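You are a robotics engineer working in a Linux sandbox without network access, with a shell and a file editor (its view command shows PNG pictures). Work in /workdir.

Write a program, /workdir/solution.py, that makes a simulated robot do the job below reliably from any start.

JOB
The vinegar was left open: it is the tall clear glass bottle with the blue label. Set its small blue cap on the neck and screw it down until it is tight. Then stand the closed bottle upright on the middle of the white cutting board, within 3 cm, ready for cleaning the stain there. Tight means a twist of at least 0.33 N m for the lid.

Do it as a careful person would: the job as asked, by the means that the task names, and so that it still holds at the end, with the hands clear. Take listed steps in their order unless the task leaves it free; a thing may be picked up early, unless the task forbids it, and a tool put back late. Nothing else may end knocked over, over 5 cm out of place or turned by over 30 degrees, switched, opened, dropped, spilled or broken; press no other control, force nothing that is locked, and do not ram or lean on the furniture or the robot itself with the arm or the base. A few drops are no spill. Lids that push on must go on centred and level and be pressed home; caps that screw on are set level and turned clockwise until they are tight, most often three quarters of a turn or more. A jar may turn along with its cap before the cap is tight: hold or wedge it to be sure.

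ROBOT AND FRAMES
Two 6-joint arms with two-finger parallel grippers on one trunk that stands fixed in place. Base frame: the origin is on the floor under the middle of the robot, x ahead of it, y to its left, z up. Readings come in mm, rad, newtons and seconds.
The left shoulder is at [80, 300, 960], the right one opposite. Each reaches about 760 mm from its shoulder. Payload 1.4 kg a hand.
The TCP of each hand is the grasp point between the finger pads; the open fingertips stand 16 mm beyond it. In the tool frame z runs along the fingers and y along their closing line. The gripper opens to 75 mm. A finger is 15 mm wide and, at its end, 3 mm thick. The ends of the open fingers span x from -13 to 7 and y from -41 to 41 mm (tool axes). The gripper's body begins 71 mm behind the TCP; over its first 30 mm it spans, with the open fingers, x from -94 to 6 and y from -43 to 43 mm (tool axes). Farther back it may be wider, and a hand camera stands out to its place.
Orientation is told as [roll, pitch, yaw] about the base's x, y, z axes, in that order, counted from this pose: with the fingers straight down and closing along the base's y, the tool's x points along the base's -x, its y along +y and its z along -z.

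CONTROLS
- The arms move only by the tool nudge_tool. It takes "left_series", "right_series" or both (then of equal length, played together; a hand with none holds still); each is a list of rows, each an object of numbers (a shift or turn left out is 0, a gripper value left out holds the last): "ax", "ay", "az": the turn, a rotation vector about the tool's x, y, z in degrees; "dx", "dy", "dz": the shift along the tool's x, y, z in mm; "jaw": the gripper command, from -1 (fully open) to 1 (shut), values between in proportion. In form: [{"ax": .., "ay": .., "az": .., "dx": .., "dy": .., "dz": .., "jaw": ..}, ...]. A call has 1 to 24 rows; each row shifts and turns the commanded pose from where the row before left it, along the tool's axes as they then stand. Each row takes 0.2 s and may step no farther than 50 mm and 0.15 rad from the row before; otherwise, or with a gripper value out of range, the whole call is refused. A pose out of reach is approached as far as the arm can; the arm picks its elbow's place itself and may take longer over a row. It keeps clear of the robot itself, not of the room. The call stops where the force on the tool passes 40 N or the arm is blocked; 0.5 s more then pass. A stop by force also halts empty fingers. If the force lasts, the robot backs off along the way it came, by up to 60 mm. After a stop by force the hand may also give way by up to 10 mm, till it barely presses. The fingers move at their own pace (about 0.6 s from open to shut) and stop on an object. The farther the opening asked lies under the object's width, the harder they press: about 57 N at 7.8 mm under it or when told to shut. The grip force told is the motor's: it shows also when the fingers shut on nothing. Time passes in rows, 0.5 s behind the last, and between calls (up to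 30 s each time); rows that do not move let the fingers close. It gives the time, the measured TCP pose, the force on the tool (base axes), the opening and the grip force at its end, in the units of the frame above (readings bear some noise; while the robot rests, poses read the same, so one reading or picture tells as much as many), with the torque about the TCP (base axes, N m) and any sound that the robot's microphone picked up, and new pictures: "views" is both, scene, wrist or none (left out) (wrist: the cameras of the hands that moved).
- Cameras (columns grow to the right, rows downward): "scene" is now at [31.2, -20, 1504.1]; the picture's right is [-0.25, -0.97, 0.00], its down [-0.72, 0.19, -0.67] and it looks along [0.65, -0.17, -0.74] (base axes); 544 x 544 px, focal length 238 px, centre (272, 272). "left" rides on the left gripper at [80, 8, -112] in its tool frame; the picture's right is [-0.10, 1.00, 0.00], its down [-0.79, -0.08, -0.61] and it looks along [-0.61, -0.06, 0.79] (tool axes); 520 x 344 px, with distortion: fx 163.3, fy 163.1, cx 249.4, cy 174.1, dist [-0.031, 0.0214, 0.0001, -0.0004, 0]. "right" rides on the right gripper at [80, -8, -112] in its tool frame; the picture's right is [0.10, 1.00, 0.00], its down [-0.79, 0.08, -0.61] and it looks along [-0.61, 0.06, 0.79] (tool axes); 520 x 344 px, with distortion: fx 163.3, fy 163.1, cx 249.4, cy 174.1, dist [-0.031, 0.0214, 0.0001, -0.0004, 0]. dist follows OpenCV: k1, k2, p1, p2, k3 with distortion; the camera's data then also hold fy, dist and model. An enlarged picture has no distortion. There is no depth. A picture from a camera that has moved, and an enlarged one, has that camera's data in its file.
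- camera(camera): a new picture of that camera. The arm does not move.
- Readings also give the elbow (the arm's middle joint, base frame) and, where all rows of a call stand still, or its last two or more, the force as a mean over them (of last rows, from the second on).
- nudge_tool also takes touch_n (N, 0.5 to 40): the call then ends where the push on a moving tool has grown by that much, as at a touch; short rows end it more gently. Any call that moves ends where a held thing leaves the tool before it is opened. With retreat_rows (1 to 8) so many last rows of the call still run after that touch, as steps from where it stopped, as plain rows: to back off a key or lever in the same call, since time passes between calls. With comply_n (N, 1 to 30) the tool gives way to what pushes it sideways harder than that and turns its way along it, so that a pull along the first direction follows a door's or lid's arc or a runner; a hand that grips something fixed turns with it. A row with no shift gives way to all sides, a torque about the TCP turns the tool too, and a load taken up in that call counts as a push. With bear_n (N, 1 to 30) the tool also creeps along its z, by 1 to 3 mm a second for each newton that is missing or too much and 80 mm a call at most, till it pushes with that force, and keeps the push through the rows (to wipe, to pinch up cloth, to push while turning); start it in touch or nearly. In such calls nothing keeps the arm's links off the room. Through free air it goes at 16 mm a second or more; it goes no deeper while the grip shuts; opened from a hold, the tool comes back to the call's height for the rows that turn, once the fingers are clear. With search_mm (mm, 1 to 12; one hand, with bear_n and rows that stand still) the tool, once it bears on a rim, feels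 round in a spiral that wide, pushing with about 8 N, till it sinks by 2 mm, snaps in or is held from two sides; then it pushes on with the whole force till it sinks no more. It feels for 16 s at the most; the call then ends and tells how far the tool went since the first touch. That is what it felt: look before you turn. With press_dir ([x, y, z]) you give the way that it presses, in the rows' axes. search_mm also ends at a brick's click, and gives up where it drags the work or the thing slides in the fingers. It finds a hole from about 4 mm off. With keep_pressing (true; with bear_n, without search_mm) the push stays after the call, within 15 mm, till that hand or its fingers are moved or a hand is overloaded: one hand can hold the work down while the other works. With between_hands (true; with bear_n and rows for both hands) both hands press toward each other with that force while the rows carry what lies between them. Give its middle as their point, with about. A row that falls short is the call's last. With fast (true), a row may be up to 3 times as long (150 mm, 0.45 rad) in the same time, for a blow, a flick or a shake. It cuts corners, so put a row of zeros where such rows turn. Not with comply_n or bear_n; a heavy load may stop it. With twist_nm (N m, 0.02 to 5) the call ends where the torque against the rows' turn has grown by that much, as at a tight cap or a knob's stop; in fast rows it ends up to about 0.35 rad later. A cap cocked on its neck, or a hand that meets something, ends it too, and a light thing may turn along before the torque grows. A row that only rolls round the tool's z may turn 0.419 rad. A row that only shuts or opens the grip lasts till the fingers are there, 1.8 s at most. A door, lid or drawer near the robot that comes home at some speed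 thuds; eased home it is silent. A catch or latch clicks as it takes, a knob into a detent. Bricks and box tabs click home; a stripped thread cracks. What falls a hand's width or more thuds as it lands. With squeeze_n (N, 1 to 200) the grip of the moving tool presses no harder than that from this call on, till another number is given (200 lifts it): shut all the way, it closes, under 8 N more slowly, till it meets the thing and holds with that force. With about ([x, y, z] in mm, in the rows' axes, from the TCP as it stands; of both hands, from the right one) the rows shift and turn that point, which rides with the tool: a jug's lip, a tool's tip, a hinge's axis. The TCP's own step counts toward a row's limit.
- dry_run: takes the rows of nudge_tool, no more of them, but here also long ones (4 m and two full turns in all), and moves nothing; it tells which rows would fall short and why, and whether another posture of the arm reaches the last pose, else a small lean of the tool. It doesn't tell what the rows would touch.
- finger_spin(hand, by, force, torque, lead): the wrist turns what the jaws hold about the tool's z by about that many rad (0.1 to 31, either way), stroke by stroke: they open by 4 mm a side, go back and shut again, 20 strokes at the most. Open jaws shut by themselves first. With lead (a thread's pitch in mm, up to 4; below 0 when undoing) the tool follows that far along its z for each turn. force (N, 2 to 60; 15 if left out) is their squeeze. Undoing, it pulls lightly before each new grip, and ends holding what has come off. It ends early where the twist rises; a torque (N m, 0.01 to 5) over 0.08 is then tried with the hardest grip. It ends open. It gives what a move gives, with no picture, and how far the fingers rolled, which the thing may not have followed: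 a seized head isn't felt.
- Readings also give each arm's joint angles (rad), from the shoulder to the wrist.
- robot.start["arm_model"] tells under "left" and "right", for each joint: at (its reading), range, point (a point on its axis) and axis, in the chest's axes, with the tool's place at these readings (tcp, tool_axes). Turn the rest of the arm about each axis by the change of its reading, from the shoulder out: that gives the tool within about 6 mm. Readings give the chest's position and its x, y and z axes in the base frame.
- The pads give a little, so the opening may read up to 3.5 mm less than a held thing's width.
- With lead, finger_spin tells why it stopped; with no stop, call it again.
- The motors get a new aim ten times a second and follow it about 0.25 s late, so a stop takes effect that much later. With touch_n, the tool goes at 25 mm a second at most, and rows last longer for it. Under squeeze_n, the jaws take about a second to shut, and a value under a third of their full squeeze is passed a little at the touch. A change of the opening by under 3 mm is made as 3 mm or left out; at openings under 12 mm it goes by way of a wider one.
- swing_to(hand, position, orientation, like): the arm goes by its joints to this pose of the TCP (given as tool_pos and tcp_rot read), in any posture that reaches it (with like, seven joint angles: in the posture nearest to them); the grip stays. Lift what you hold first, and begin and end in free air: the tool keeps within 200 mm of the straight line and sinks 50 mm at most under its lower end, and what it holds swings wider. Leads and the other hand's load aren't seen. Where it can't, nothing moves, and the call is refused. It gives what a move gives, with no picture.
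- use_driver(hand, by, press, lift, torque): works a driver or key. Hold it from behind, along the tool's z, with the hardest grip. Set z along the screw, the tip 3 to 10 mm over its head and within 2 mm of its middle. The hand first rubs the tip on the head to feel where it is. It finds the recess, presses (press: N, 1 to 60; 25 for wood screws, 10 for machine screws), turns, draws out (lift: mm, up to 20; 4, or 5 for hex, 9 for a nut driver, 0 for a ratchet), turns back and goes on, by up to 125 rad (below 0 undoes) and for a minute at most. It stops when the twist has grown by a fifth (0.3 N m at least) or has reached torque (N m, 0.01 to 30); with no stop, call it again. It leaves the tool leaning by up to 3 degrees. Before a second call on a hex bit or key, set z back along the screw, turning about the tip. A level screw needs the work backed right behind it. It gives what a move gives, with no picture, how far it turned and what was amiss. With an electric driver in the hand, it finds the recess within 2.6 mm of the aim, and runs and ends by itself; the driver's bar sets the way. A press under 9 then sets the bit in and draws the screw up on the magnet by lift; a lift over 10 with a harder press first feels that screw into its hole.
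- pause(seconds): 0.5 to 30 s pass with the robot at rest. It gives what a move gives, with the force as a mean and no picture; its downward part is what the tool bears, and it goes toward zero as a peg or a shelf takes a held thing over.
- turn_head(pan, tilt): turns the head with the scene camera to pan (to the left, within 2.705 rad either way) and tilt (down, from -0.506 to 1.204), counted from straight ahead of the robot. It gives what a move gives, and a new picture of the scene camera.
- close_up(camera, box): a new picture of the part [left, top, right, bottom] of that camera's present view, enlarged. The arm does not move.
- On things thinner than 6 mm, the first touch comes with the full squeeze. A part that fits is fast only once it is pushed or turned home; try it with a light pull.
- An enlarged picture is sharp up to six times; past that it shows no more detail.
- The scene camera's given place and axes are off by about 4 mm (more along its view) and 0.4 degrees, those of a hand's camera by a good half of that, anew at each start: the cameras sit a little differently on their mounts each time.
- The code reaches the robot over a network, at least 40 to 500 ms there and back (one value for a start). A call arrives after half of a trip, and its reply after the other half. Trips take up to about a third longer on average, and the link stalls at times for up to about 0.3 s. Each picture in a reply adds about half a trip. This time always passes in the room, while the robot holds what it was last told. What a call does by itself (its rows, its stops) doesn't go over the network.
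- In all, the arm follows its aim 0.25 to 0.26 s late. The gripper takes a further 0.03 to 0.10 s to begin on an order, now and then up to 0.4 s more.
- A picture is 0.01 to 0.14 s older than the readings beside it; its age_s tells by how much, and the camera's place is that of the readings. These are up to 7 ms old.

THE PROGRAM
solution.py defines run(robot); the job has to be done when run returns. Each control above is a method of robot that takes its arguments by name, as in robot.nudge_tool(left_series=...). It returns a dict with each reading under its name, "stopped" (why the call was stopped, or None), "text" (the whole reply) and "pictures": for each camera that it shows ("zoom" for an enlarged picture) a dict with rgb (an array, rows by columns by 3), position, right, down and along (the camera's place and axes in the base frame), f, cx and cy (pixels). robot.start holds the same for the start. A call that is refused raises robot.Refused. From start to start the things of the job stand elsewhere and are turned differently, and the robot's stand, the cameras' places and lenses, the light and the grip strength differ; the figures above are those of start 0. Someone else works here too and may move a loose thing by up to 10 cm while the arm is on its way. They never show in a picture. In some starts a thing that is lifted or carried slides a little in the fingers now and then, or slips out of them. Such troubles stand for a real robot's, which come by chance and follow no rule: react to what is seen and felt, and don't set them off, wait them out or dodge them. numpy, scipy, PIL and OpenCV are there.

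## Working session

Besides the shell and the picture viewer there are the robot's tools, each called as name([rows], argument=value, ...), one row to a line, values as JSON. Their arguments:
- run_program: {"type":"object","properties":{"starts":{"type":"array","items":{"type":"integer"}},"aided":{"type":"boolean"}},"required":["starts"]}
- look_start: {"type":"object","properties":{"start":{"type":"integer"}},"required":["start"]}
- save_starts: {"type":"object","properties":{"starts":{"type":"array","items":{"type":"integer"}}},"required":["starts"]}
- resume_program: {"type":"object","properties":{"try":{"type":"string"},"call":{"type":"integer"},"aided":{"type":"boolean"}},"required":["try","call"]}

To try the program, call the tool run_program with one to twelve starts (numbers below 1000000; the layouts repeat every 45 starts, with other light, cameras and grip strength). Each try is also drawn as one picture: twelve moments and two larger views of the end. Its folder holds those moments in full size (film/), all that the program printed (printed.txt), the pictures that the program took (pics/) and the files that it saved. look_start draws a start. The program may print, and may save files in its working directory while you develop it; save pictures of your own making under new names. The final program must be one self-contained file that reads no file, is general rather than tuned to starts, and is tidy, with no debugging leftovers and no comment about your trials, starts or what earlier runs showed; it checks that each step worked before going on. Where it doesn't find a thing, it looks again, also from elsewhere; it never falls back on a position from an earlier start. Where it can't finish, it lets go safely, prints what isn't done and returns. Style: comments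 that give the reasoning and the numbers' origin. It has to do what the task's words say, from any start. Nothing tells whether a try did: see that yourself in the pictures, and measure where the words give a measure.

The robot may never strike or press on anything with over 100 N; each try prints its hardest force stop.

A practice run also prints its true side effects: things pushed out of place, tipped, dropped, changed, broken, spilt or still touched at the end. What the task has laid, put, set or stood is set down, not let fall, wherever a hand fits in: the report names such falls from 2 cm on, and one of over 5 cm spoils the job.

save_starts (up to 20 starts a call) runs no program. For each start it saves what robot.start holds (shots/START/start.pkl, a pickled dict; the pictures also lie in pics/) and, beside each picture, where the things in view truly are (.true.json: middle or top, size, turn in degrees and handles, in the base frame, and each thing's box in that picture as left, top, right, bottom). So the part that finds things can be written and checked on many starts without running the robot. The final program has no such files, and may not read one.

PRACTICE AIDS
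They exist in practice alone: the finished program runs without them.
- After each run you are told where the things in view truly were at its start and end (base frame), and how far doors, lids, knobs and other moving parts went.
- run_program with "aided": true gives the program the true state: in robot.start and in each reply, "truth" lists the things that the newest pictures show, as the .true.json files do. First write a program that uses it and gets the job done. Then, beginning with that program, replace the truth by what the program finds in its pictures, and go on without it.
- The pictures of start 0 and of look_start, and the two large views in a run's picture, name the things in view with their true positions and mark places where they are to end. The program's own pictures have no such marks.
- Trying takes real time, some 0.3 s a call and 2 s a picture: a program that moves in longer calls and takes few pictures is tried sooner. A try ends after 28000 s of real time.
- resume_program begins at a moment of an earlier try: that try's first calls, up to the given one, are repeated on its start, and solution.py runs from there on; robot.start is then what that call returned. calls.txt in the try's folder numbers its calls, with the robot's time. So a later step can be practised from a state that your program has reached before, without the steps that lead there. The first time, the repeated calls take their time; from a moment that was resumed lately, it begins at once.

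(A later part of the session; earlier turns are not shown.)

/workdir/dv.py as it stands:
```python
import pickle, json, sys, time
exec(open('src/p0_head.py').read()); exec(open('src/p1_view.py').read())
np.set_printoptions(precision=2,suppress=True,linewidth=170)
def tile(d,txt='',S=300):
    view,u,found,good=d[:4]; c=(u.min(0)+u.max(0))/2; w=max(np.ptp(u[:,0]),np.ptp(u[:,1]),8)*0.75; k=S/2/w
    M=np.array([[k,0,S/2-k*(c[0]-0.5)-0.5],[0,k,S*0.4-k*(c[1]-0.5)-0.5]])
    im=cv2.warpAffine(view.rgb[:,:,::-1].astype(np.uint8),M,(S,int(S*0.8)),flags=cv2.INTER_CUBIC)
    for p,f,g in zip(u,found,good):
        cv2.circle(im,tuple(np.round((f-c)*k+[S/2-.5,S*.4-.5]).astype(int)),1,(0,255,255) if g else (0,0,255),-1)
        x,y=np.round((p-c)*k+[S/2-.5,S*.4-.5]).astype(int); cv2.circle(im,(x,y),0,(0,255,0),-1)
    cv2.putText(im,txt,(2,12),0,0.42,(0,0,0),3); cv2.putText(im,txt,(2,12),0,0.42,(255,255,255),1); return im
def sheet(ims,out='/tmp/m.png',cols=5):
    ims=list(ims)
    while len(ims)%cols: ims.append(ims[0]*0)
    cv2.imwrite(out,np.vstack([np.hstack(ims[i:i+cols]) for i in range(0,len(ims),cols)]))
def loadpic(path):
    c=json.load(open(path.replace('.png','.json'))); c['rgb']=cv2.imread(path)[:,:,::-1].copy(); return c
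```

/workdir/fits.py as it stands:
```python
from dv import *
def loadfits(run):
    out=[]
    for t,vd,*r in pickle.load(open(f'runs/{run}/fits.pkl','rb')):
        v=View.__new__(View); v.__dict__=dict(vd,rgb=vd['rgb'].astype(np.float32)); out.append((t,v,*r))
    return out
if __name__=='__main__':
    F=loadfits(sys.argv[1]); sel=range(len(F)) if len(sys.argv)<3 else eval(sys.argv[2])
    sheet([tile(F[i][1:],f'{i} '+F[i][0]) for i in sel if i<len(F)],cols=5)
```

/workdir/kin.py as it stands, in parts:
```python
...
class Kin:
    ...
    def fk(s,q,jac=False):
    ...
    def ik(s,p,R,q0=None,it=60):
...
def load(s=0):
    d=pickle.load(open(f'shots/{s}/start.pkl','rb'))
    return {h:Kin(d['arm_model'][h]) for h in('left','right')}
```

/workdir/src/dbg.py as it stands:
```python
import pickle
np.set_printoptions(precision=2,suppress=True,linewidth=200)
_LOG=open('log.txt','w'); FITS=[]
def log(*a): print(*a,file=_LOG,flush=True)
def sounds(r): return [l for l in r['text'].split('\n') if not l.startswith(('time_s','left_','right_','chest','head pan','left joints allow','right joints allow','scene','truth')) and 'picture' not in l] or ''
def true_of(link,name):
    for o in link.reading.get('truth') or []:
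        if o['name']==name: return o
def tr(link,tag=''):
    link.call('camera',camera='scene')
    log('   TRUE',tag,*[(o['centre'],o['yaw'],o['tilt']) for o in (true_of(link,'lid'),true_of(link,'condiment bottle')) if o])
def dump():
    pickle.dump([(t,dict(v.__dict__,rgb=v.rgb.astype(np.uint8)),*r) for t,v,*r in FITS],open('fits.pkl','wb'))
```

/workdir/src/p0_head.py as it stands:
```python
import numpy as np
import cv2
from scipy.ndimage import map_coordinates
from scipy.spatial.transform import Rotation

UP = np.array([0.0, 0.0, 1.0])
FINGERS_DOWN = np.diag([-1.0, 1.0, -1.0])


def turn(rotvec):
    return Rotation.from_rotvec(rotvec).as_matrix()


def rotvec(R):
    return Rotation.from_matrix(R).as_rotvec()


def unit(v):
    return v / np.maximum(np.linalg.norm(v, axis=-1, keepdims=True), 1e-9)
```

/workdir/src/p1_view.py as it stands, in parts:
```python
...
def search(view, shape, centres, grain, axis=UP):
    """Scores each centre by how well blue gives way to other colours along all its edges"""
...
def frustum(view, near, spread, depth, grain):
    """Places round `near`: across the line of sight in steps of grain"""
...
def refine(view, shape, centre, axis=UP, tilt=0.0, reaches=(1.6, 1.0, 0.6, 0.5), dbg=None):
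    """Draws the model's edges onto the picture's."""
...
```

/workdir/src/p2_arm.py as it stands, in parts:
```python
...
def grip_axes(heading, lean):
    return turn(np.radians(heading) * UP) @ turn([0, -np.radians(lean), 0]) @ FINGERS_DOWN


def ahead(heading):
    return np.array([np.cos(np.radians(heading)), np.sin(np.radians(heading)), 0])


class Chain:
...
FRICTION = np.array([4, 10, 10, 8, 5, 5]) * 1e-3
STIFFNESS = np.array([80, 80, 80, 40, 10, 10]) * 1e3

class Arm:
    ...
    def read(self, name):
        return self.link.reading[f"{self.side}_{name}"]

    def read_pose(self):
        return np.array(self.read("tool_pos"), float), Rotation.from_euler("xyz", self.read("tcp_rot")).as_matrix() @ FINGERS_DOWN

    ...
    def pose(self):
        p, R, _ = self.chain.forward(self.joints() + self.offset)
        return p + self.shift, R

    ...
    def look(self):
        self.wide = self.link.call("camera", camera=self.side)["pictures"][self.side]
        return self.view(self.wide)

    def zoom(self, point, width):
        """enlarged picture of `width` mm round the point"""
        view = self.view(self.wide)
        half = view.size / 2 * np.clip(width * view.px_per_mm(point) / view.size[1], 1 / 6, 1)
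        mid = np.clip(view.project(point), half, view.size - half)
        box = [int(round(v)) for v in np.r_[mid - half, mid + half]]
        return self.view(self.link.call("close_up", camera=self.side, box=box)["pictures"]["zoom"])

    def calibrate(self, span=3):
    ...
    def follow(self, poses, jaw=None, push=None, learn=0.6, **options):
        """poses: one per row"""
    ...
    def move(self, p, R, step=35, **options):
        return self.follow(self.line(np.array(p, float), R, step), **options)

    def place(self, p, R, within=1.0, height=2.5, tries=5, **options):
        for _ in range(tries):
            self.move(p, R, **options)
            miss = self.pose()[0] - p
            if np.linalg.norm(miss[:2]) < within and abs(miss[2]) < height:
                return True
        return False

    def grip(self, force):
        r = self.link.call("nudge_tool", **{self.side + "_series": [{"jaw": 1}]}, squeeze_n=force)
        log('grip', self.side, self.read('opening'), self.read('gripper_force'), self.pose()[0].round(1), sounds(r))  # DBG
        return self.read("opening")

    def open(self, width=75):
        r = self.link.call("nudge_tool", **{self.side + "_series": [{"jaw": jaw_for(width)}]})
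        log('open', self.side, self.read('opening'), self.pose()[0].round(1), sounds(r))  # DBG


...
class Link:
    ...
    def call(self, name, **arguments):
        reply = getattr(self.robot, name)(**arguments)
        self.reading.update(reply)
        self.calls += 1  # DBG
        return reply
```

```bash
cd /workdir; cat >> src/dbg.py <<'E'
STATES={}
def ck(link,tag,arms,**kw):
    STATES[tag]=pickle.dumps(dict(calls=link.calls,arms=[{k:(v.__dict__ if k=='chain' else v) for k,v in a.__dict__.items() if k not in('link','wide')} for a in arms],kw=kw))
    log('CK',tag,'call',link.calls); pickle.dump(STATES,open('states.pkl','wb'))
def restore(robot):
    s=pickle.loads(STATE); link=Link(robot); link.calls=s['calls']; out=[]
    for d in s['arms']:
        a=Arm.__new__(Arm); a.__dict__.update(d); a.chain=Chain.__new__(Chain); a.chain.__dict__=d['chain']; a.link=link; out.append(a)
    return link,out,s['kw']
E
cat > mk.py <<'E'
import sys,pickle
src=''.join(open(f).read() for f in ['src/p0_head.py','src/dbg.py','src/p1_view.py','src/p2_arm.py']+sys.argv[1].split(','))
if len(sys.argv)>2:
    b=pickle.load(open(f'runs/{sys.argv[2]}/states.pkl','rb'))[sys.argv[3]]
    src+='\nSTATE=%r\n'%b; print('call',pickle.loads(b)['calls'])
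open('solution.py','w').write(src)
E
cat > xm.py <<'E'
def measure(arm,shape,near,spread,depth=None,axis=UP,tilt=0.0,tag='',look=True):
    if look: arm.look()
    v=arm.zoom(near,2*spread+45); grain=max(0.8,spread/16)
    G=frustum(v,near,spread,depth or spread,grain); sc=search(v,shape,G,grain,axis); D=[]
    c,a,parts=refine(v,shape,G[sc.argmax()],axis,tilt,dbg=D); FITS.append((tag+' %.2f'%sc.max(),*D[0],shape.__name__,near,spread,axis,tilt))
    log('  fit',len(FITS)-1,tag,c,c-near,np.degrees(a[:2]),'%.2f'%sc.max(),parts)
    return c,a
def run(robot):
    try: go(robot)
    finally: dump()
def truths(link):
    link.call('camera',camera='scene')
    T=link.reading['truth']
    c=[o for o in T if o['name']=='lid' and o['size'][0]<40]; b=[o for o in T if o['name']=='condiment bottle']
    return (c[0] if c else None),b[0]
def tr(link,tag=''):
    c,b=truths(link); log('   TRUE',tag,*[(o['centre'],o['yaw'],o['tilt']) for o in (c,b) if o]); return c,b
E
cat > x5.py <<'E'
def go(robot):
    link=Link(robot); L,R=Arm(link,'left'),Arm(link,'right')
    link.call('turn_head',pan=0.0,tilt=0.75)
    c,b=truths(link); B=np.array(b['centre']); C=np.array(c['centre']); RG=np.r_[B[:2],1063]
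    for a,s in((L,1),(R,-1)):
        a.calibrate(9)
        a.move([400,300*s,970],grip_axes(0,10))
        a.move([420,240*s,980],grip_axes(-15*s,45)); a.calibrate()
        a.move([440,220*s,1020],grip_axes(-25*s,70)); a.calibrate()
    hd=72; A=grip_axes(hd,70); G=np.r_[B[:2],938]
    R.move(G-125*ahead(hd)+50*UP,A); R.calibrate()
    c,_=measure(R,ring_edges,RG,24,tag='ringR',look=False); R.shift+=RG-c
    R.place(G-80*ahead(hd)+50*UP,A)
    c,_=measure(R,ring_edges,RG,8,tag='ringR'); R.shift+=RG-c
    R.place(G-55*ahead(hd),A); R.look()
    R.move(G+3*ahead(hd),A,step=12); R.look(); tr(link,'round bottle')
    R.grip(60); tr(link,'gripped')
    hd=-10; A=grip_axes(hd,65)
    L.move(C-40*ahead(hd)+100*UP,A,jaw=52)
    c,_=measure(L,cap_edges,C,24,tag='cap'); L.shift+=C-c
    L.place(C+60*UP,A)
    c,_=measure(L,cap_edges,C,6,tag='cap'); L.shift+=C-c
    G=C-2*ahead(hd)
    L.place(G+25*UP,A)
    L.move(G+7*UP,A,step=10,learn=0)
    L.grip(30); tr(link,'cap gripped')
    L.move(G+80*UP,A,step=20); tr(link,'lifted')
    L.move(G+[-30,30,280],A)
    p,Rt=L.pose(); c,ax=measure(L,cap_edges,p+4*ahead(hd)-7*UP,6,tilt=0.09,tag='held'); held=Rt.T@(c-p); log('held',held); tr(link)
    for hd in (-50,-20,5):
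        A=grip_axes(hd,65)
        L.place(RG+42*UP-A@held,A); L.calibrate()
        c,_=measure(L,ring_edges,RG,10,tag='ring',look=False); L.shift+=RG-c
        p,Rt=L.pose(); c,ax=measure(L,cap_edges,p+Rt@held,4,tilt=0.09,tag='held',look=False); tr(link)
    L.place(RG+36*UP-A@held,A,0.6)
    c,_=measure(L,ring_edges,RG,4,tag='ring'); L.shift+=RG-c
    L.place(RG+36*UP-A@held,A,0.6); tr(link,'above')
    link.call('close_up',camera='scene',box=[200,230,330,360])
    ck(link,'above',(L,R),RG=RG,held=held)
E
python3 mk.py xm.py,x5.py
```

```text
(no output)
```

run_program(starts=[2], aided=true)

```text
start 2: the program ran to its end; ended at 74 s after 84 calls; force stops 0; side effects: vinegar bottle is still touched; vinegar bottle/cap is still touched; picture: runs/008_start2/film.png
truly, at the start (base frame, mm): condiment bottle middle [600.0, 72.0, 966.0], turned -57.0 degrees; board top [626.0, -203.0, 861.0], turned 108.0 degrees; plastic board middle [626.0, -203.0, 855.0], turned 108.0 degrees; lid middle [620.0, 180.0, 859.0], turned -90.0 degrees
truly, at the end (base frame, mm): condiment bottle middle [601.0, 73.0, 967.0], turned -57.0 degrees; lid middle [604.0, 72.0, 1101.0], turned -76.0 degrees; mug middle [860.0, -20.0, 897.0], turned 110.0 degrees; plastic board middle [626.0, -203.0, 855.0], turned 108.0 degrees; teaspoon middle [940.0, 40.0, 857.0], turned -5.0 degrees; tumbler middle [1000.0, -30.0, 896.0], turned -90.0 degrees; lid middle [1035.0, 90.0, 949.0], turned -70.0 degrees; lunch plate middle [900.0, -220.0, 862.0], turned -90.0 degrees; emptied jam jar middle [1035.0, 90.0, 901.0], turned -70.0 degrees
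truly, parts that move: kettle switch turns from 0 (shut) to 14 (open) degrees: 0 at the start, 0 to 0 on the way, 0 at the end; right pot cupboard door turns from 0 (shut) to 108 (open) degrees: 0 at the start, 0 to 0 on the way, 0 at the end
```

```bash
cd /workdir; grep -v "^[0-9]* [0-9]*s [lr]" runs/008_start2/log.txt | cut -c1-200; python3 fits.py 008_start2; ls runs/008_start2/pics | tail -8
```

```text
cal left [-0.86 -1.46  3.89] [-0.2  -0.07 -0.07 -1.33 -0.85  3.65]
cal left [0.43 0.27 0.44] [-0.57 -0.06 -0.06 -1.18 -0.68  3.36]
cal left [-0.14 -0.49 -0.42] [-0.47 -0.07 -0.07 -1.33 -0.78  3.38]
cal right [-0.58  2.03  0.58] [ 0.03  0.1   0.1   1.81  0.57 -0.55]
cal right [-0.07  0.37 -0.39] [-0.03  0.11  0.11  1.97  0.67 -0.46]
cal right [0.12 0.38 0.22] [ 0.15  0.11  0.11  2.05  0.68 -0.3 ]
cal right [-0.28  0.69 -0.35] [ 0.24  0.12  0.12  2.15  0.83 -0.15]
  fit 0 ringR [ 592.75   83.5  1070.11] [-7.25 11.5   7.11] [0. 0.] 0.68 [0.93 1.   0.93 1.  ]
  fit 1 ringR [ 600.14   67.85 1062.75] [ 0.14 -4.15 -0.25] [0. 0.] 0.68 [0.86 1.   0.93 1.  ]
   TRUE round bottle ([620.0, 180.0, 859.0], -90.0, 0) ([600.0, 72.0, 966.0], -57.0, 0)
grip right 63.5 56.2 [601.   75.1 942.6] 
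   TRUE gripped ([620.0, 180.0, 859.0], -90.0, 0) ([600.0, 72.0, 967.0], -57.0, 0)
  fit 2 cap [635.02 174.01 863.38] [15.02 -5.99  4.38] [0. 0.] 0.79 [1. 1. 1. 1.]
  fit 3 cap [619.07 180.46 859.18] [-0.93  0.46  0.18] [0. 0.] 0.74 [1. 1. 1. 1.]
grip left 30.1 26.1 [617.7 180.6 863.8] 
   TRUE cap gripped ([619.0, 178.0, 859.0], -91.0, 0) ([601.0, 72.0, 967.0], -57.0, 0)
   TRUE lifted ([619.0, 178.0, 928.0], -90.0, 0) ([601.0, 72.0, 967.0], -57.0, 0)
  fit 4 held [ 588.33  206.87 1137.05] [-2.84 -2.07  1.74] [-0.11  0.23] 0.69 [1. 1. 1. 1.]
held [ 4.13 -2.52  3.62]
   TRUE  ([589.0, 203.0, 1138.0], -91.0, 1) ([601.0, 72.0, 967.0], -57.0, 0)
cal left [ 0.27  0.19 -0.02] [-0.48 -0.07 -0.07 -1.27 -0.75  3.35]
  fit 5 ring [ 598.29   69.51 1065.86] [-1.71 -2.49  2.86] [0. 0.] 0.71 [1.   1.   0.93 1.  ]
  fit 6 held [ 600.9    74.54 1102.77] [ 0.48 -0.16 -0.06] [0.14 1.03] 0.68 [0.93 0.9  1.   1.  ]
   TRUE  ([604.0, 73.0, 1105.0], -130.0, 1) ([601.0, 72.0, 967.0], -57.0, 0)
cal left [ 1.36  0.62 -1.07] [-0.55 -0.06 -0.06 -1.18 -0.82  3.2 ]
  fit 7 ring [ 605.56   76.69 1062.41] [ 5.56  4.69 -0.59] [0. 0.] 0.70 [1. 1. 1. 1.]
  fit 8 held [ 595.1    68.59 1106.31] [ 0.35  0.11 -0.35] [ 0.16 -0.01] 0.69 [1.  0.9 1.  0.9]
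   TRUE  ([599.0, 68.0, 1109.0], -101.0, 0) ([601.0, 72.0, 967.0], -57.0, 0)
cal left [ 1.16 -0.34 -1.36] [-0.58 -0.06 -0.06 -1.15 -0.87  3.11]
  fit 9 ring [ 601.13   76.36 1062.86] [ 1.13  4.36 -0.14] [0. 0.] 0.79 [1.   1.   0.93 1.  ]
  fit 10 held [ 600.42   67.93 1111.94] [ 0.51  0.05 -0.24] [-1.34  0.19] 0.71 [1.  0.9 1.  0.9]
   TRUE  ([605.0, 68.0, 1114.0], -76.0, 2) ([601.0, 72.0, 967.0], -57.0, 0)
  fit 11 ring [ 599.02   72.38 1063.14] [-0.98  0.38  0.14] [0. 0.] 0.76 [1.   1.   0.86 1.  ]
   TRUE above ([604.0, 72.0, 1100.0], -76.0, 0) ([601.0, 73.0, 967.0], -57.0, 0)
CK above call 84
089_left.json
089_left.png
091_zoom.json
091_zoom.png
093_scene.json
093_scene.png
094_zoom.json
094_zoom.png
```

View /tmp/m.png

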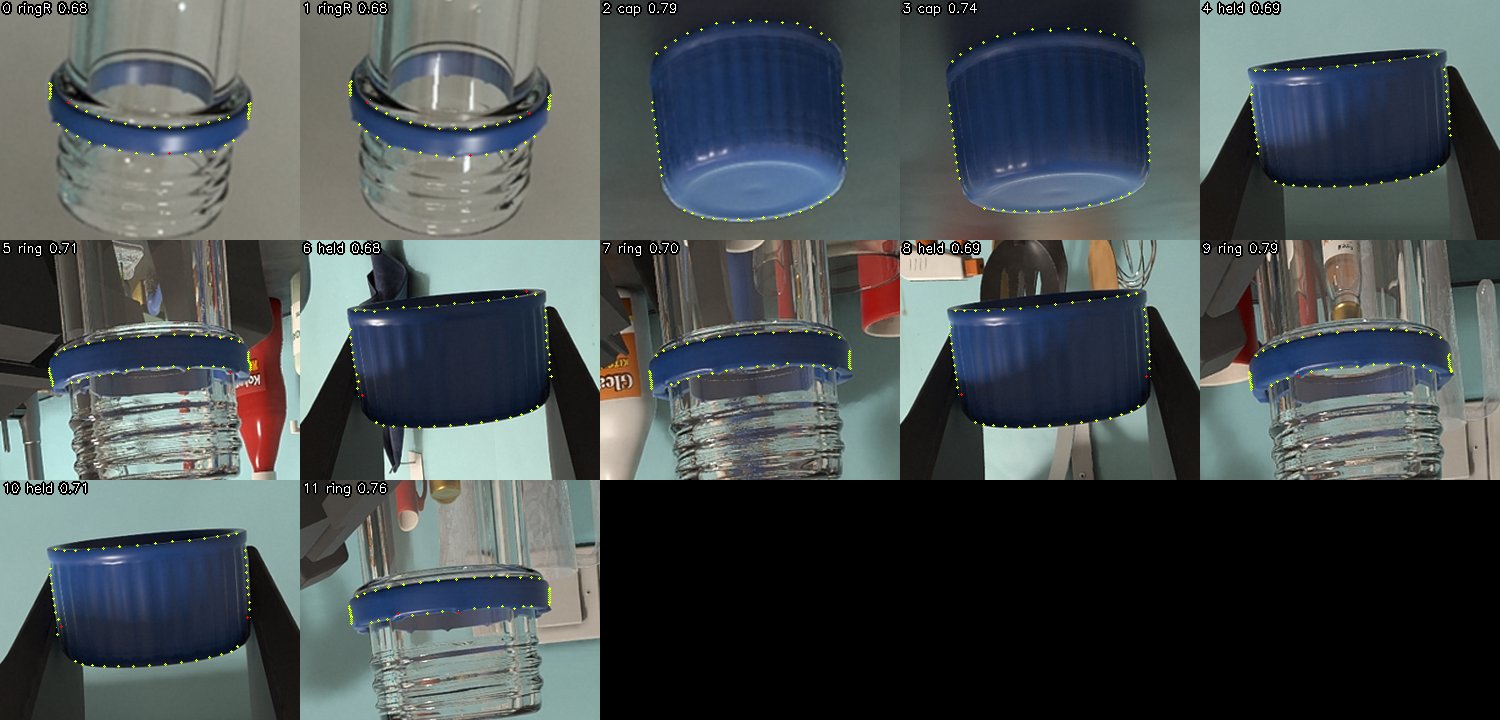

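```bash
cd /workdir; cat > x6.py <<'E'
def go(robot):
    link,(L,R),kw=restore(robot); RG,held=kw['RG'],kw['held']
    hd=5; A=grip_axes(hd,65)
    L.shift+=3*ahead(hd)
    L.place(RG+34*UP-A@held,A,0.6); tr(link,'above')
    for z in (29,25,21,17,12,6,0):
        L.move(RG+z*UP-A@held,A,learn=0,step=6); tr(link,'down %d'%z)
    measure(L,ring_edges,RG,4,tag='ring'); p,Rt=L.pose(); measure(L,cap_edges,p+Rt@held,4,tilt=0.09,tag='held',look=False)
    ck(link,'down',(L,R),RG=RG,held=held)
    for k in range(6):
        hs=np.linspace(5-10*k,-5-10*k,4)[1:]
        L.follow([(RG-grip_axes(h,65)@held,grip_axes(h,65)) for h in hs],learn=0); tr(link,'turn %d'%hs[-1])
    A=grip_axes(-55,65)
    c,_=measure(L,ring_edges,RG,6,tag='ring');  p,Rt=L.pose(); measure(L,cap_edges,p+Rt@held,4,tilt=0.09,tag='held',look=False)
    L.move(p,A,learn=0)
    L.open(50); tr(link,'open')
    measure(L,cap_edges,p+Rt@held,6,tilt=0.09,tag='on'); measure(L,ring_edges,c,6,tag='ring',look=False)
    ck(link,'open1',(L,R),RG=RG,held=held)
E
python3 mk.py xm.py,x6.py 008_start2 above
```

```text
call 84
```

resume_program(try="008_start2", call=84, aided=true)

```text
start 2: the program ran to its end; ended at 103 s after 42 calls; force stops 0; side effects: vinegar bottle is still touched; picture: runs/009_start2/film.png
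truly, at the start (base frame, mm): condiment bottle middle [600.0, 72.0, 966.0], turned -57.0 degrees; board top [626.0, -203.0, 861.0], turned 108.0 degrees; plastic board middle [626.0, -203.0, 855.0], turned 108.0 degrees; lid middle [620.0, 180.0, 859.0], turned -90.0 degrees
truly, at the end (base frame, mm): condiment bottle middle [601.0, 73.0, 967.0], turned -58.0 degrees; lid middle [687.0, 60.0, 859.0], turned 51.0 degrees; mug middle [860.0, -20.0, 897.0], turned 110.0 degrees; plastic board middle [626.0, -203.0, 855.0], turned 108.0 degrees; teaspoon middle [940.0, 40.0, 857.0], turned -5.0 degrees; tumbler middle [1000.0, -30.0, 896.0], turned -90.0 degrees; lid middle [1035.0, 90.0, 949.0], turned -70.0 degrees; lunch plate middle [900.0, -220.0, 862.0], turned -90.0 degrees; emptied jam jar middle [1035.0, 90.0, 901.0], turned -70.0 degrees
truly, parts that move: kettle switch turns from 0 (shut) to 14 (open) degrees: 0 at the start, 0 to 0 on the way, 0 at the end; right pot cupboard door turns from 0 (shut) to 108 (open) degrees: 0 at the start, 0 to 0 on the way, 0 at the end
```

```bash
cd /workdir; cut -c1-200 runs/009_start2/log.txt; python3 fits.py 009_start2
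```

```text
85 75s l [ 598.7   74.3 1099.2] e [ 0.5 -0.1 -3.1] a [0.3 0.1 0.1] F [10.9, -5.7, 5.9] T [0.01, 0.09, -0.04] o 30.1 26.2  
86 76s l [ 597.9   75.4 1104.6] e [-0.3  1.   2.3] a [-0.   0.   0.1] F [-7.3, 3.4, -5.4] T [0.0, -0.07, 0.03] o 30.1 26.5  
87 77s l [ 598.7   74.5 1100. ] e [ 0.5  0.1 -2.3] a [-0.  -0.1  0.2] F [-3.2, 3.9, -4.3] T [-0.14, -0.06, -0.02] o 30.1 26.4  
   TRUE above ([602.0, 74.0, 1097.0], -75.0, 1) ([601.0, 73.0, 967.0], -57.0, 0)
89 78s l [ 599.4   74.8 1098. ] e [1.2 0.4 0.7] a [ 0.2  0.1 -0. ] F [6.1, -4.0, 2.8] T [0.03, 0.05, 0.06] o 30.1 26.2  
   TRUE down 29 ([602.0, 74.0, 1095.0], -76.0, 1) ([601.0, 73.0, 967.0], -57.0, 0)
91 79s l [ 599.    73.3 1095.2] e [ 0.8 -1.1  1.8] a [-0.4 -0.4 -0. ] F [-2.1, 1.4, -1.6] T [-0.02, -0.04, -0.03] o 30.1 26.2  
   TRUE down 25 ([602.0, 74.0, 1092.0], -75.0, 1) ([601.0, 73.0, 967.0], -57.0, 0)
93 81s l [ 599.4   73.8 1095.9] e [ 1.2 -0.6  6.5] a [-0.3 -1.1 -0.1] F [10.5, -6.4, 6.3] T [0.01, 0.08, 0.01] o 30.1 26.0  
   TRUE down 21 ([603.0, 74.0, 1092.0], -76.0, 2) ([601.0, 73.0, 967.0], -57.0, 0)
95 82s l [ 600.8   73.4 1095. ] e [ 2.7 -1.1  9.5] a [-0.8 -1.7 -0.1] F [-3.7, 2.6, -0.5] T [-0.04, 0.0, -0.06] o 30.1 26.2  
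   TRUE down 17 ([604.0, 73.0, 1093.0], -76.0, 3) ([601.0, 73.0, 967.0], -57.0, 0)
97 84s l [ 600.8   73.9 1095. ] e [ 2.7 -0.6 14.5] a [-1.1 -2.2  0.1] F [-1.3, 0.8, 0.4] T [0.01, -0.04, -0.03] o 30.1 26.2  
   TRUE down 12 ([604.0, 73.0, 1093.0], -76.0, 3) ([601.0, 73.0, 967.0], -57.0, 0)
99 86s l [ 602.5   73.6 1095. ] e [ 4.4 -0.9 20.4] a [-1.5 -3.2  0.2] F [2.8, -1.3, 5.2] T [0.04, 0.17, -0.05] o 30.1 26.1  
   TRUE down 6 ([606.0, 73.0, 1093.0], -75.0, 4) ([601.0, 73.0, 967.0], -58.0, 0)
101 88s l [ 602.7   73.4 1095.2] e [ 4.6 -1.2 26.5] a [-1.9 -4.2  0.3] F [6.0, -4.1, 6.7] T [0.05, 0.12, -0.06] o 30.1 26.5  
   TRUE down 0 ([606.0, 73.0, 1093.0], -75.0, 5) ([601.0, 73.0, 967.0], -58.0, 0)
  fit 0 ring [ 604.18   70.83 1062.26] [ 4.18 -1.17 -0.74] [0. 0.] 0.74 [1.   1.   0.71 1.  ]
  fit 1 held [ 605.8    71.25 1089.25] [ 1.    0.43 -0.9 ] [-1.78  1.57] 0.67 [1.  0.7 1.  1. ]
CK down call 105
106 91s l [ 603.    71.9 1095.7] e [ 4.5 -2.9 27.1] a [-2.  -4.3  0.2] F [0.2, -1.8, 2.6] T [0.05, 0.09, 0.08] o 30.1 26.2  
   TRUE turn -5 ([606.0, 70.0, 1093.0], -85.0, 5) ([601.0, 73.0, 967.0], -58.0, 0)
108 93s l [ 603.    69.4 1096. ] e [ 4.2 -5.7 27.4] a [-2.4 -4.3 -0.7] F [7.6, -5.5, 6.1] T [0.01, 0.16, 0.13] o 30.1 26.3  
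   TRUE turn -15 ([606.0, 68.0, 1093.0], -96.0, 4) ([601.0, 73.0, 967.0], -58.0, 0)
110 94s l [ 603.2   66.9 1094.9] e [ 3.9 -8.2 26.3] a [-2.5 -4.2 -0.9] F [-9.5, 2.5, -2.7] T [-0.13, 0.0, 0.01] o 30.1 26.4  
   TRUE turn -25 ([606.0, 67.0, 1093.0], -106.0, 3) ([601.0, 73.0, 967.0], -58.0, 0)
112 96s l [ 602.9   69.8 1095. ] e [ 3.1 -5.3 26.5] a [-2.  -3.6 -0.9] F [-1.5, -0.7, 2.0] T [-0.06, 0.1, 0.07] o 30.1 26.3  
   TRUE turn -35 ([606.0, 71.0, 1093.0], -116.0, 2) ([601.0, 73.0, 967.0], -58.0, 0)
114 97s l [ 602.2   69.  1094.8] e [ 1.8 -6.  26.4] a [-1.8 -3.3 -1. ] F [-1.1, -0.6, 2.0] T [-0.01, 0.05, 0.06] o 30.1 26.3  
   TRUE turn -45 ([606.0, 71.0, 1093.0], -126.0, 2) ([601.0, 73.0, 967.0], -58.0, 0)
116 99s l [ 601.6   68.7 1094.5] e [ 0.8 -6.1 26.1] a [-1.8 -3.9 -1.1] F [-10.7, 0.7, -3.0] T [-0.03, -0.01, 0.09] o 30.1 26.0  
   TRUE turn -55 ([606.0, 71.0, 1093.0], -136.0, 2) ([601.0, 73.0, 967.0], -58.0, 0)
  fit 2 ring [ 598.49   65.81 1062.73] [-1.51 -6.19 -0.27] [0. 0.] 0.77 [1.   1.   0.64 1.  ]
  fit 3 held [ 601.53   66.18 1089.54] [0.84 0.29 0.34] [-0.76  0.74] 0.68 [0.86 0.9  0.57 0.8 ]
121 101s l [ 602.2   69.1 1098.1] e [0.6 0.3 3.7] a [-0.  -0.   0.2] F [-13.0, 3.5, -6.5] T [0.01, -0.11, 0.0] o 30.1 25.8  
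open left 50.2 [ 602.6   68.9 1097.9] ['heard: thud']
   TRUE open ([687.0, 59.0, 860.0], 59.0, 178) ([601.0, 73.0, 967.0], -58.0, 0)
  fit 4 on [ 583.96   63.81 1091.7 ] [-16.74  -2.07   2.5 ] [1.89 2.7 ] 0.08 [0.21 0.   0.07 1.  ]
  fit 5 ring [ 596.79   62.32 1062.88] [-1.71 -3.49  0.14] [0. 0.] 0.71 [1.   1.   0.79 1.  ]
CK open1 call 126
```

View /tmp/m.png

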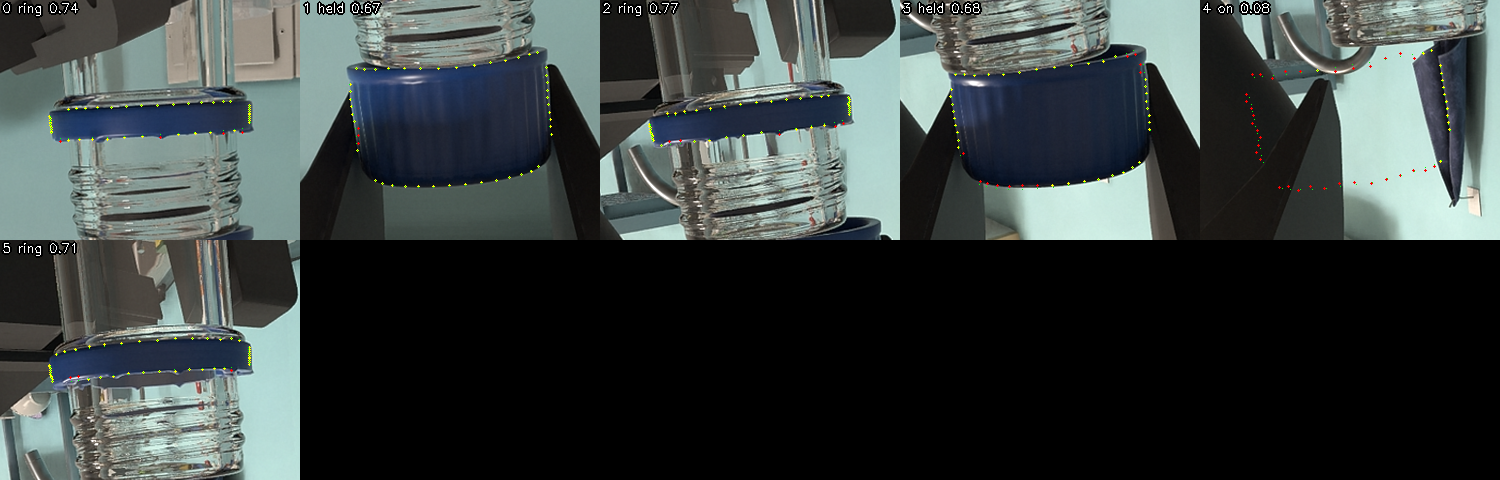

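```bash
cd /workdir; cat > x6.py <<'E'
def both(L,RG,held,tag):
    c,_=measure(L,ring_edges,RG,5,tag='ring '+tag); p,Rt=L.pose(); k,ax=measure(L,cap_edges,p+Rt@held,4,tilt=0.09,tag='held',look=False)
    log('  REL',tag,k-c); return c,k
def go(robot):
    link,(L,R),kw=restore(robot); RG,held=kw['RG'],kw['held']
    hd=5; A=grip_axes(hd,65)
    L.shift+=3*ahead(hd)
    L.place(RG+34*UP-A@held,A,0.6); tr(link,'above')
    for z in (29,25):
        L.move(RG+z*UP-A@held,A,learn=0,step=6); tr(link,'down %d'%z)
    both(L,RG,held,'rim')
    p,Rt=L.pose()
    r=link.call('nudge_tool',left_series=[{}]*10,bear_n=6,search_mm=3,press_dir=[float(v) for v in Rt.T@-UP])
    log(r['text'][:1500]); log(L.pose()[0]); tr(link,'searched')
    both(L,RG,held,'searched')
    L.aim=L.read_pose()
    ck(link,'down',(L,R),RG=RG,held=held)
E
python3 mk.py xm.py,x6.py 008_start2 above
```

```text
call 84
```

resume_program(try="008_start2", call=84, aided=true)

```text
start 2: the program ran to its end; ended at 93 s after 17 calls; force stops 0; side effects: vinegar bottle is still touched; vinegar bottle/cap is still touched; picture: runs/010_start2/film.png
truly, at the start (base frame, mm): condiment bottle middle [600.0, 72.0, 966.0], turned -57.0 degrees; board top [626.0, -203.0, 861.0], turned 108.0 degrees; plastic board middle [626.0, -203.0, 855.0], turned 108.0 degrees; lid middle [620.0, 180.0, 859.0], turned -90.0 degrees
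truly, at the end (base frame, mm): condiment bottle middle [601.0, 72.0, 967.0], turned -58.0 degrees; lid middle [605.0, 73.0, 1086.0], turned -76.0 degrees; mug middle [860.0, -20.0, 897.0], turned 110.0 degrees; plastic board middle [626.0, -203.0, 855.0], turned 108.0 degrees; teaspoon middle [940.0, 40.0, 857.0], turned -5.0 degrees; tumbler middle [1000.0, -30.0, 896.0], turned -90.0 degrees; lid middle [1035.0, 90.0, 949.0], turned -70.0 degrees; lunch plate middle [900.0, -220.0, 862.0], turned -90.0 degrees; emptied jam jar middle [1035.0, 90.0, 901.0], turned -70.0 degrees
```

```bash
cd /workdir; cut -c1-400 runs/010_start2/log.txt; python3 fits.py 010_start2
```

```text
85 75s l [ 598.7   74.3 1099.2] e [ 0.5 -0.1 -3.1] a [0.3 0.1 0.1] F [10.9, -5.7, 5.9] T [0.01, 0.09, -0.04] o 30.1 26.2  
86 76s l [ 597.9   75.3 1104.5] e [-0.3  0.9  2.2] a [-0.   0.   0.1] F [-7.6, 3.6, -5.6] T [0.0, -0.08, 0.03] o 30.1 26.5  
87 77s l [ 598.5   76.  1102.9] e [0.3 1.6 0.6] a [-0.2 -0.1  0.3] F [6.2, -2.4, 2.4] T [0.03, 0.05, 0.02] o 30.1 26.4  
88 78s l [ 597.9   74.3 1102.5] e [-0.3 -0.1  0.2] a [ 0.3  0.1 -0.1] F [-1.7, 1.5, -1.7] T [0.03, 0.06, 0.01] o 30.1 26.2  
   TRUE above ([601.0, 75.0, 1100.0], -76.0, 1) ([601.0, 73.0, 967.0], -57.0, 0)
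90 79s l [ 599.5   73.6 1095.5] e [ 1.3 -0.8 -1.8] a [-0.2 -0.4  0. ] F [4.2, -2.0, 1.4] T [0.04, 0.05, 0.02] o 30.1 26.7  
   TRUE down 29 ([603.0, 74.0, 1092.0], -75.0, 1) ([601.0, 73.0, 967.0], -57.0, 0)
92 80s l [ 598.6   74.3 1095.4] e [ 0.4 -0.1  2.1] a [-0.3 -0.4 -0.1] F [10.6, -5.9, 4.9] T [0.06, 0.05, -0.01] o 30.1 26.6  
   TRUE down 25 ([602.0, 74.0, 1092.0], -76.0, 1) ([601.0, 73.0, 967.0], -57.0, 0)
  fit 0 ring rim [ 601.8    70.95 1063.1 ] [ 1.8  -1.05  0.1 ] [0. 0.] 0.77 [1.   1.   0.79 1.  ]
  fit 1 held [ 601.01   72.01 1089.71] [ 0.64  0.1  -0.48] [-1.05  0.11] 0.70 [1.  0.7 1.  1. ]
  REL rim [-0.79  1.06 26.61]
time_s: 91.4
left_tool_pos: [614.4, 76.5, 1089.6]
left_tcp_rot: [-0.04, -1.251, 0.119]
left_ft_force: [-1.3, 0.4, -0.9]
left_mean force: [4.33, -3.19, 7.4]
left_torque: [-0.07, -0.09, 0.04]
left_opening: 30.1
left_gripper_force: 25.1
left_joint angles: [0.518, 0.527, 0.0, 1.194, 0.23, 2.131, 0.222]
left_elbow: [193.0, 224.0, 1187.8]
right_tool_pos: [599.1, 83.7, 959.1]
right_tcp_rot: [-0.072, -1.262, 1.326]
right_ft_force: [0.8, 0.8, -1.2]
right_mean force: [-1.03, -1.09, 0.86]
right_torque: [0.08, 0.11, 0.11]
right_opening: 63.2
right_gripper_force: 56.1
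right_joint angles: [0.464, 0.939, 0.0, 1.007, 0.049, 0.829, -0.318]
right_elbow: [268.1, -196.0, 1116.0]
left joints allow a turn about the tool's z of: [0.698, -1.745]
the left tool went since the first touch: [4.0, -0.5, -8.6]
chest position: [0.1, -0.3, 960.0]
chest axes: [[1.0, 0.0, 0.0], [0.0, 1.0, 0.0], [0.0, 0.0, 1.0]]
head pan, tilt: [-0.002, 0.75]
stopped in row 10 (left hand): it sank and bears again, or is held from two sides; the commanded pose is now the measured one
[ 603.68   74.98 1087.38]
   TRUE searched ([605.0, 73.0, 1086.0], -76.0, 18) ([601.0, 72.0, 967.0], -58.0, 0)
  fit 2 ring searched [ 605.6    71.2  1065.25] [ 5.6  -0.8   2.25] [0. 0.] 0.64 [0.43 1.   1.   1.  ]
  fit 3 held [ 604.24   71.09 1085.02] [-1.91 -1.19  2.45] [3.4  1.44] 0.48 [0.21 0.6  0.79 0.6 ]
  REL searched [-1.36 -0.11 19.77]
CK down call 101
```

View /tmp/m.png

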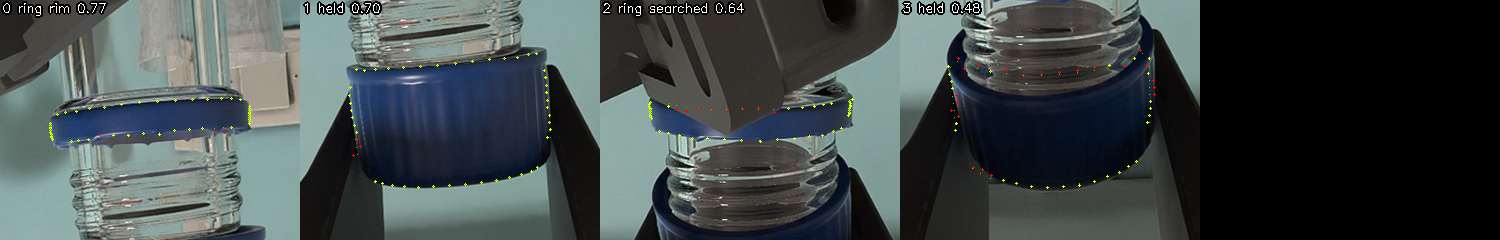

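```bash
cd /workdir; cat > /tmp/a.py <<'E'
import sys; sys.path.insert(0,'/workdir')
from kin import *
np.set_printoptions(precision=3,suppress=True,linewidth=200)
K=load(2)['left']
q=np.array([0.518,0.527,1.194,0.23,2.131,0.222]); q,_=K.ik(np.array([609,76,1098.]),pose(5,66),q)
p,R,J,P=K.fk(q,True)
print('lever z',J[2],'lever x',J[0],'lever y',J[1])
for e,a in (([1.2,-.6,6.5],[-.3,-1.1,-.1]),([2.7,-1.1,9.5],[-.8,-1.7,-.1]),([2.7,-.6,14.5],[-1.1,-2.2,.1]),([4.4,-.9,20.4],[-1.5,-3.2,.2]),([4.6,-1.2,26.5],[-1.9,-4.2,.3])):
    dq=np.linalg.solve(J,np.r_[e,np.radians(a)]); print(dq*1000, dq*1e6/J[2].clip(None,1e9))
E
python3 /tmp/a.py 2>&1 | grep -v Warn
```

```text
  dq=np.linalg.solve(J,np.r_[e,np.radians(a)]); print(dq*1000, dq*1e6/J[2].clip(None,1e9))
lever z [  -0.    -568.035 -419.755 -175.39    36.217   -0.01 ] lever x [-224.     120.026  -69.988 -124.378   14.969    3.831] lever y [-549.     -68.1     39.71    70.57   162.093  -43.812]
[  0.56   -5.549  -1.522 -15.175   1.298  -5.72 ] [      -inf      9.77       3.627     86.524     35.832 601044.334]
[ -0.626  -6.131  -4.243 -24.338  -0.898  -3.888] [       inf     10.794     10.109    138.763    -24.787 408561.469]
[ -0.786  -9.187 -12.859 -21.747   1.914  -1.781] [       inf     16.174     30.636    123.992     52.862 187120.829]
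[ -1.019 -10.999 -19.688 -32.65    4.453  -3.553] [       inf     19.364     46.903    186.158    122.957 373358.731]
[  0.298 -19.627 -16.503 -46.305   8.355  -4.464] [      -inf     34.552     39.316    264.011    230.691 469022.567]
```

```bash
cd /workdir; sed -i 's/STIFFNESS = np.array(\[80, 80, 80, 40, 10, 10\])/STIFFNESS = np.array([80, 80, 80, 10, 10, 10])/' src/p2_arm.py
cat >> xm.py <<'E'
def both(L,RG,held,tag):
    c,_=measure(L,ring_edges,RG,5,tag='ring '+tag); p,Rt=L.pose(); k,ax=measure(L,cap_edges,p+Rt@held,4,axis=Rt@grip_axes(0,65).T@UP,tilt=0.09,tag='held',look=False)
    log('  REL',tag,k-c); return c,k
def down(n): return np.array([0,0,-n,0,0,0.])
E
cat > x6.py <<'E'
def go(robot):
    link,(L,R),kw=restore(robot); RG,held=kw['RG'],kw['held']
    hd=-15; u=ahead(hd)
    def at(x,z,t,h=hd):
        A=grip_axes(h,65+t); return RG+x*u+z*UP-A@held,A
    L.place(*at(0,40,7))
    c,k=both(L,RG,held,'over'); L.shift+=RG-c+3*u
    L.place(*at(-3,33,7),0.7); tr(link,'above')
    L.follow([at(-3,z,7) for z in np.linspace(32,25,6)],push=np.outer(np.linspace(0,1,6),down(1)),learn=0); tr(link,'rim')
    both(L,RG,held,'rim')
    L.follow([at(x,z,7) for x,z in np.linspace((-2.5,25),(3,23),10)],push=down(1.5),learn=0); tr(link,'hooked')
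    both(L,RG,held,'hooked')
    L.follow([at(x,z,t) for x,z,t in np.linspace((3,23,7),(0,18,0),10)],push=down(2.5),learn=0); tr(link,'level')
    both(L,RG,held,'level')
    ck(link,'down',(L,R),RG=RG,held=held)
E
python3 mk.py xm.py,x6.py 008_start2 above
```

```text
call 84
```

resume_program(try="008_start2", call=84, aided=true)

```text
start 2: the program ran to its end; ended at 93 s after 26 calls; force stops 0; side effects: vinegar bottle is still touched; vinegar bottle/cap is still touched; picture: runs/011_start2/film.png
truly, at the start (base frame, mm): condiment bottle middle [600.0, 72.0, 966.0], turned -57.0 degrees; board top [626.0, -203.0, 861.0], turned 108.0 degrees; plastic board middle [626.0, -203.0, 855.0], turned 108.0 degrees; lid middle [620.0, 180.0, 859.0], turned -90.0 degrees
truly, at the end (base frame, mm): condiment bottle middle [601.0, 73.0, 967.0], turned -58.0 degrees; board top [626.0, -203.0, 861.0], turned 108.0 degrees; lid middle [601.0, 72.0, 1081.0], turned -96.0 degrees; mug middle [860.0, -20.0, 897.0], turned 110.0 degrees; plastic board middle [626.0, -203.0, 855.0], turned 108.0 degrees; teaspoon middle [940.0, 40.0, 857.0], turned -5.0 degrees; tumbler middle [1000.0, -30.0, 896.0], turned -90.0 degrees; lid middle [1035.0, 90.0, 949.0], turned -70.0 degrees; lunch plate middle [900.0, -220.0, 862.0], turned -90.0 degrees; emptied jam jar middle [1035.0, 90.0, 901.0], turned -70.0 degrees
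```

```bash
cd /workdir; cut -c1-400 runs/011_start2/log.txt; python3 fits.py 011_start2
```

```text
85 76s l [ 599.6   76.  1104.8] e [ 1.   1.1 -3.2] a [0.1 0.3 0.5] F [6.0, -2.7, 2.9] T [0.01, 0.05, 0.06] o 30.1 26.3  
86 77s l [ 598.5   75.2 1107.8] e [-0.   0.3 -0.2] a [ 0.  -0.1  0. ] F [2.8, -3.2, -0.7] T [0.0, 0.0, 0.12] o 30.1 26.6  
  fit 0 ring over [ 600.43   68.22 1064.77] [ 0.43 -3.78  1.77] [0. 0.] 0.74 [1.   1.   0.71 1.  ]
  fit 1 held [ 600.67   71.73 1102.95] [ 0.7  -0.53  0.16] [-7.64  2.05] 0.71 [1.  0.8 1.  1. ]
  REL over [ 0.24  3.51 38.18]
90 79s l [ 596.3   77.5 1101.9] e [0.7 1.7 0.8] a [-0.2 -0.3  0. ] F [2.6, -0.5, 0.8] T [0.03, -0.02, -0.05] o 30.1 26.4  
91 80s l [ 595.1   75.  1104.1] e [-0.5 -0.8  3.1] a [ 0.   0.1 -0.1] F [-5.0, 3.4, -1.8] T [-0.02, 0.01, -0.06] o 30.1 26.1  
92 80s l [ 596.3   77.6 1101. ] e [ 0.7  1.8 -0.1] a [-0.1 -0.1  0. ] F [7.0, -3.1, 4.3] T [0.07, 0.09, 0.05] o 30.1 26.7  
93 81s l [ 595.2   75.1 1099.3] e [-0.4 -0.7 -1.7] a [0.1 0.  0. ] F [-2.5, 1.5, -2.0] T [-0.01, 0.01, -0.08] o 30.1 26.0  
94 82s l [ 595.1   76.  1104.7] e [-0.5  0.2  3.7] a [ 0.1 -0.1  0.1] F [3.1, -1.5, 1.4] T [-0.06, -0.01, -0.01] o 30.1 26.2  
   TRUE above ([600.0, 74.0, 1103.0], -96.0, 8) ([601.0, 73.0, 967.0], -57.0, 0)
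96 84s l [ 595.5   76.4 1092.8] e [-0.1  0.6 -0.3] a [-0.1 -0.2  0. ] F [0.5, -0.6, 0.3] T [0.02, -0.07, 0.03] o 30.1 26.2  
   TRUE rim ([599.0, 74.0, 1091.0], -96.0, 8) ([601.0, 73.0, 967.0], -57.0, 0)
  fit 2 ring rim [ 602.28   70.2  1062.64] [ 2.28 -1.8  -0.36] [0. 0.] 0.76 [1.   1.   0.93 1.  ]
  fit 3 held [ 597.67   72.93 1087.73] [ 0.7  -0.44  0.  ] [-7.38  1.84] 0.72 [1.  0.9 1.  0.9]
  REL rim [-4.61  2.72 25.09]
101 88s l [ 597.9   74.7 1082.9] e [-3.7  0.6 -8. ] a [ 1.   1.7 -0.3] F [-7.0, 3.0, -1.7] T [-0.06, -0.07, 0.06] o 30.1 26.4  
   TRUE hooked ([601.0, 73.0, 1082.0], -96.0, 5) ([601.0, 73.0, 967.0], -58.0, 0)
  fit 4 ring hooked [ 603.5    69.74 1062.4 ] [ 3.5  -2.26 -0.6 ] [0. 0.] 0.74 [1.   1.   0.93 1.  ]
  fit 5 held [ 599.46   71.1  1077.51] [ 0.32 -0.72 -0.29] [-4.62  0.21] 0.70 [1.  0.7 1.  0.9]
  REL hooked [-4.04  1.35 15.11]
106 92s l [ 598.7   75.  1080.5] e [-0.5  0.2 -5.7] a [0.4 0.7 0.1] F [-6.2, 2.8, -0.8] T [-0.02, -0.14, 0.03] o 30.1 26.5  
   TRUE level ([601.0, 72.0, 1081.0], -96.0, 0) ([601.0, 73.0, 967.0], -58.0, 0)
  fit 6 ring level [ 603.69   70.79 1060.63] [ 3.69 -1.21 -2.37] [0. 0.] 0.74 [1.   1.   0.64 1.  ]
  fit 7 held [ 600.09   72.01 1075.17] [ 0.61 -0.18 -0.05] [ 0.9  -0.51] 0.73 [1.  0.9 1.  0.8]
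  REL level [-3.6   1.22 14.54]
CK down call 110
```

View /tmp/m.png

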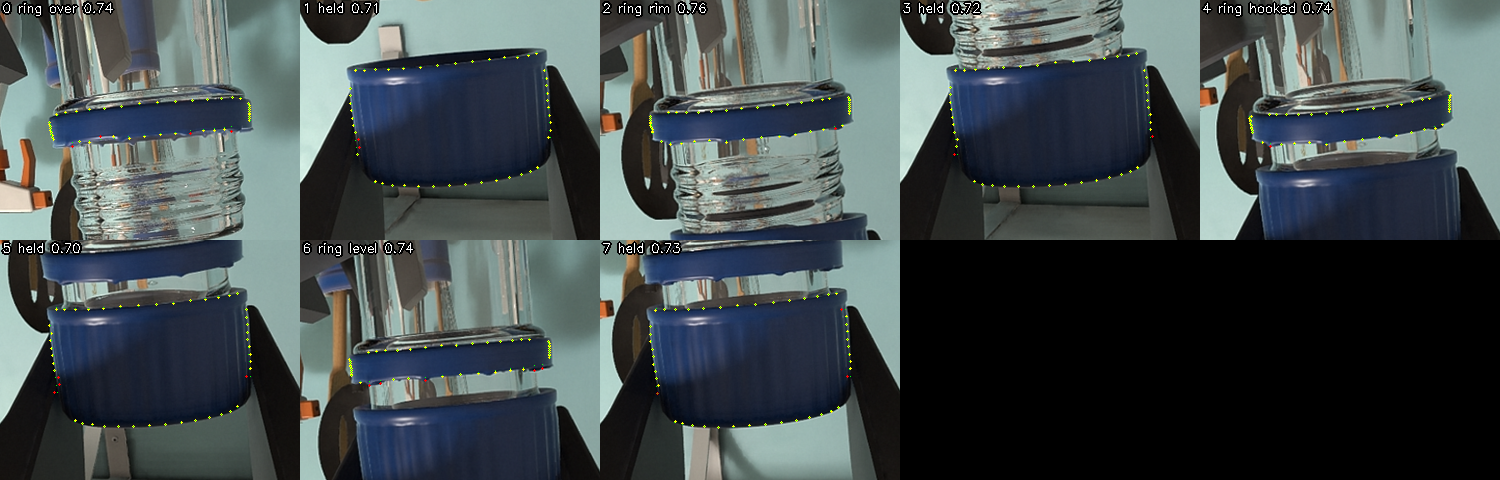

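```bash
cd /workdir; cat > x7.py <<'E'
def go(robot):
    link,(L,R),kw=restore(robot); RG,held=kw['RG'],kw['held']
    def at(h,z=0): return CP+z*UP-grip_axes(h,65)@held,grip_axes(h,65)
    p,Rt=L.pose(); CP=p+Rt@held; h0=-15
    for s in range(9):
        hs=np.arange(h0-2.5,-56,-2.5)
        ok=L.follow([at(h) for h in hs],push=down(2.5),learn=0,twist_nm=0.3); tr(link,'stroke %d'%s)
        log('  T',L.read('torque'),R.read('torque'),L.pose()[0],sounds(link.reading))
        if not ok: break
        p,Rt=L.pose(); CP=p+Rt@held
        L.move(*at(-55),learn=0)
        L.open(48); tr(link,'open')
        L.follow([at(h) for h in np.arange(-50,6,5)]); h0=5
        k,ax=measure(L,cap_edges,CP,8,tilt=0.09,tag='on'); c,_=measure(L,ring_edges,k-14*UP+3.8*ahead(5),3,tag='ring',look=False); log('  REL',k-c)
        CP=k; held=np.array([4.,-2.5,3.6]); L.place(*at(5),1.5,2.5,3)
        L.grip(30); tr(link,'regrip')
    both(L,CP-13*UP,held,'stop')
    ck(link,'stop',(L,R),CP=CP,held=held)
E
python3 mk.py xm.py,x7.py 011_start2 down
```

```text
call 110
```

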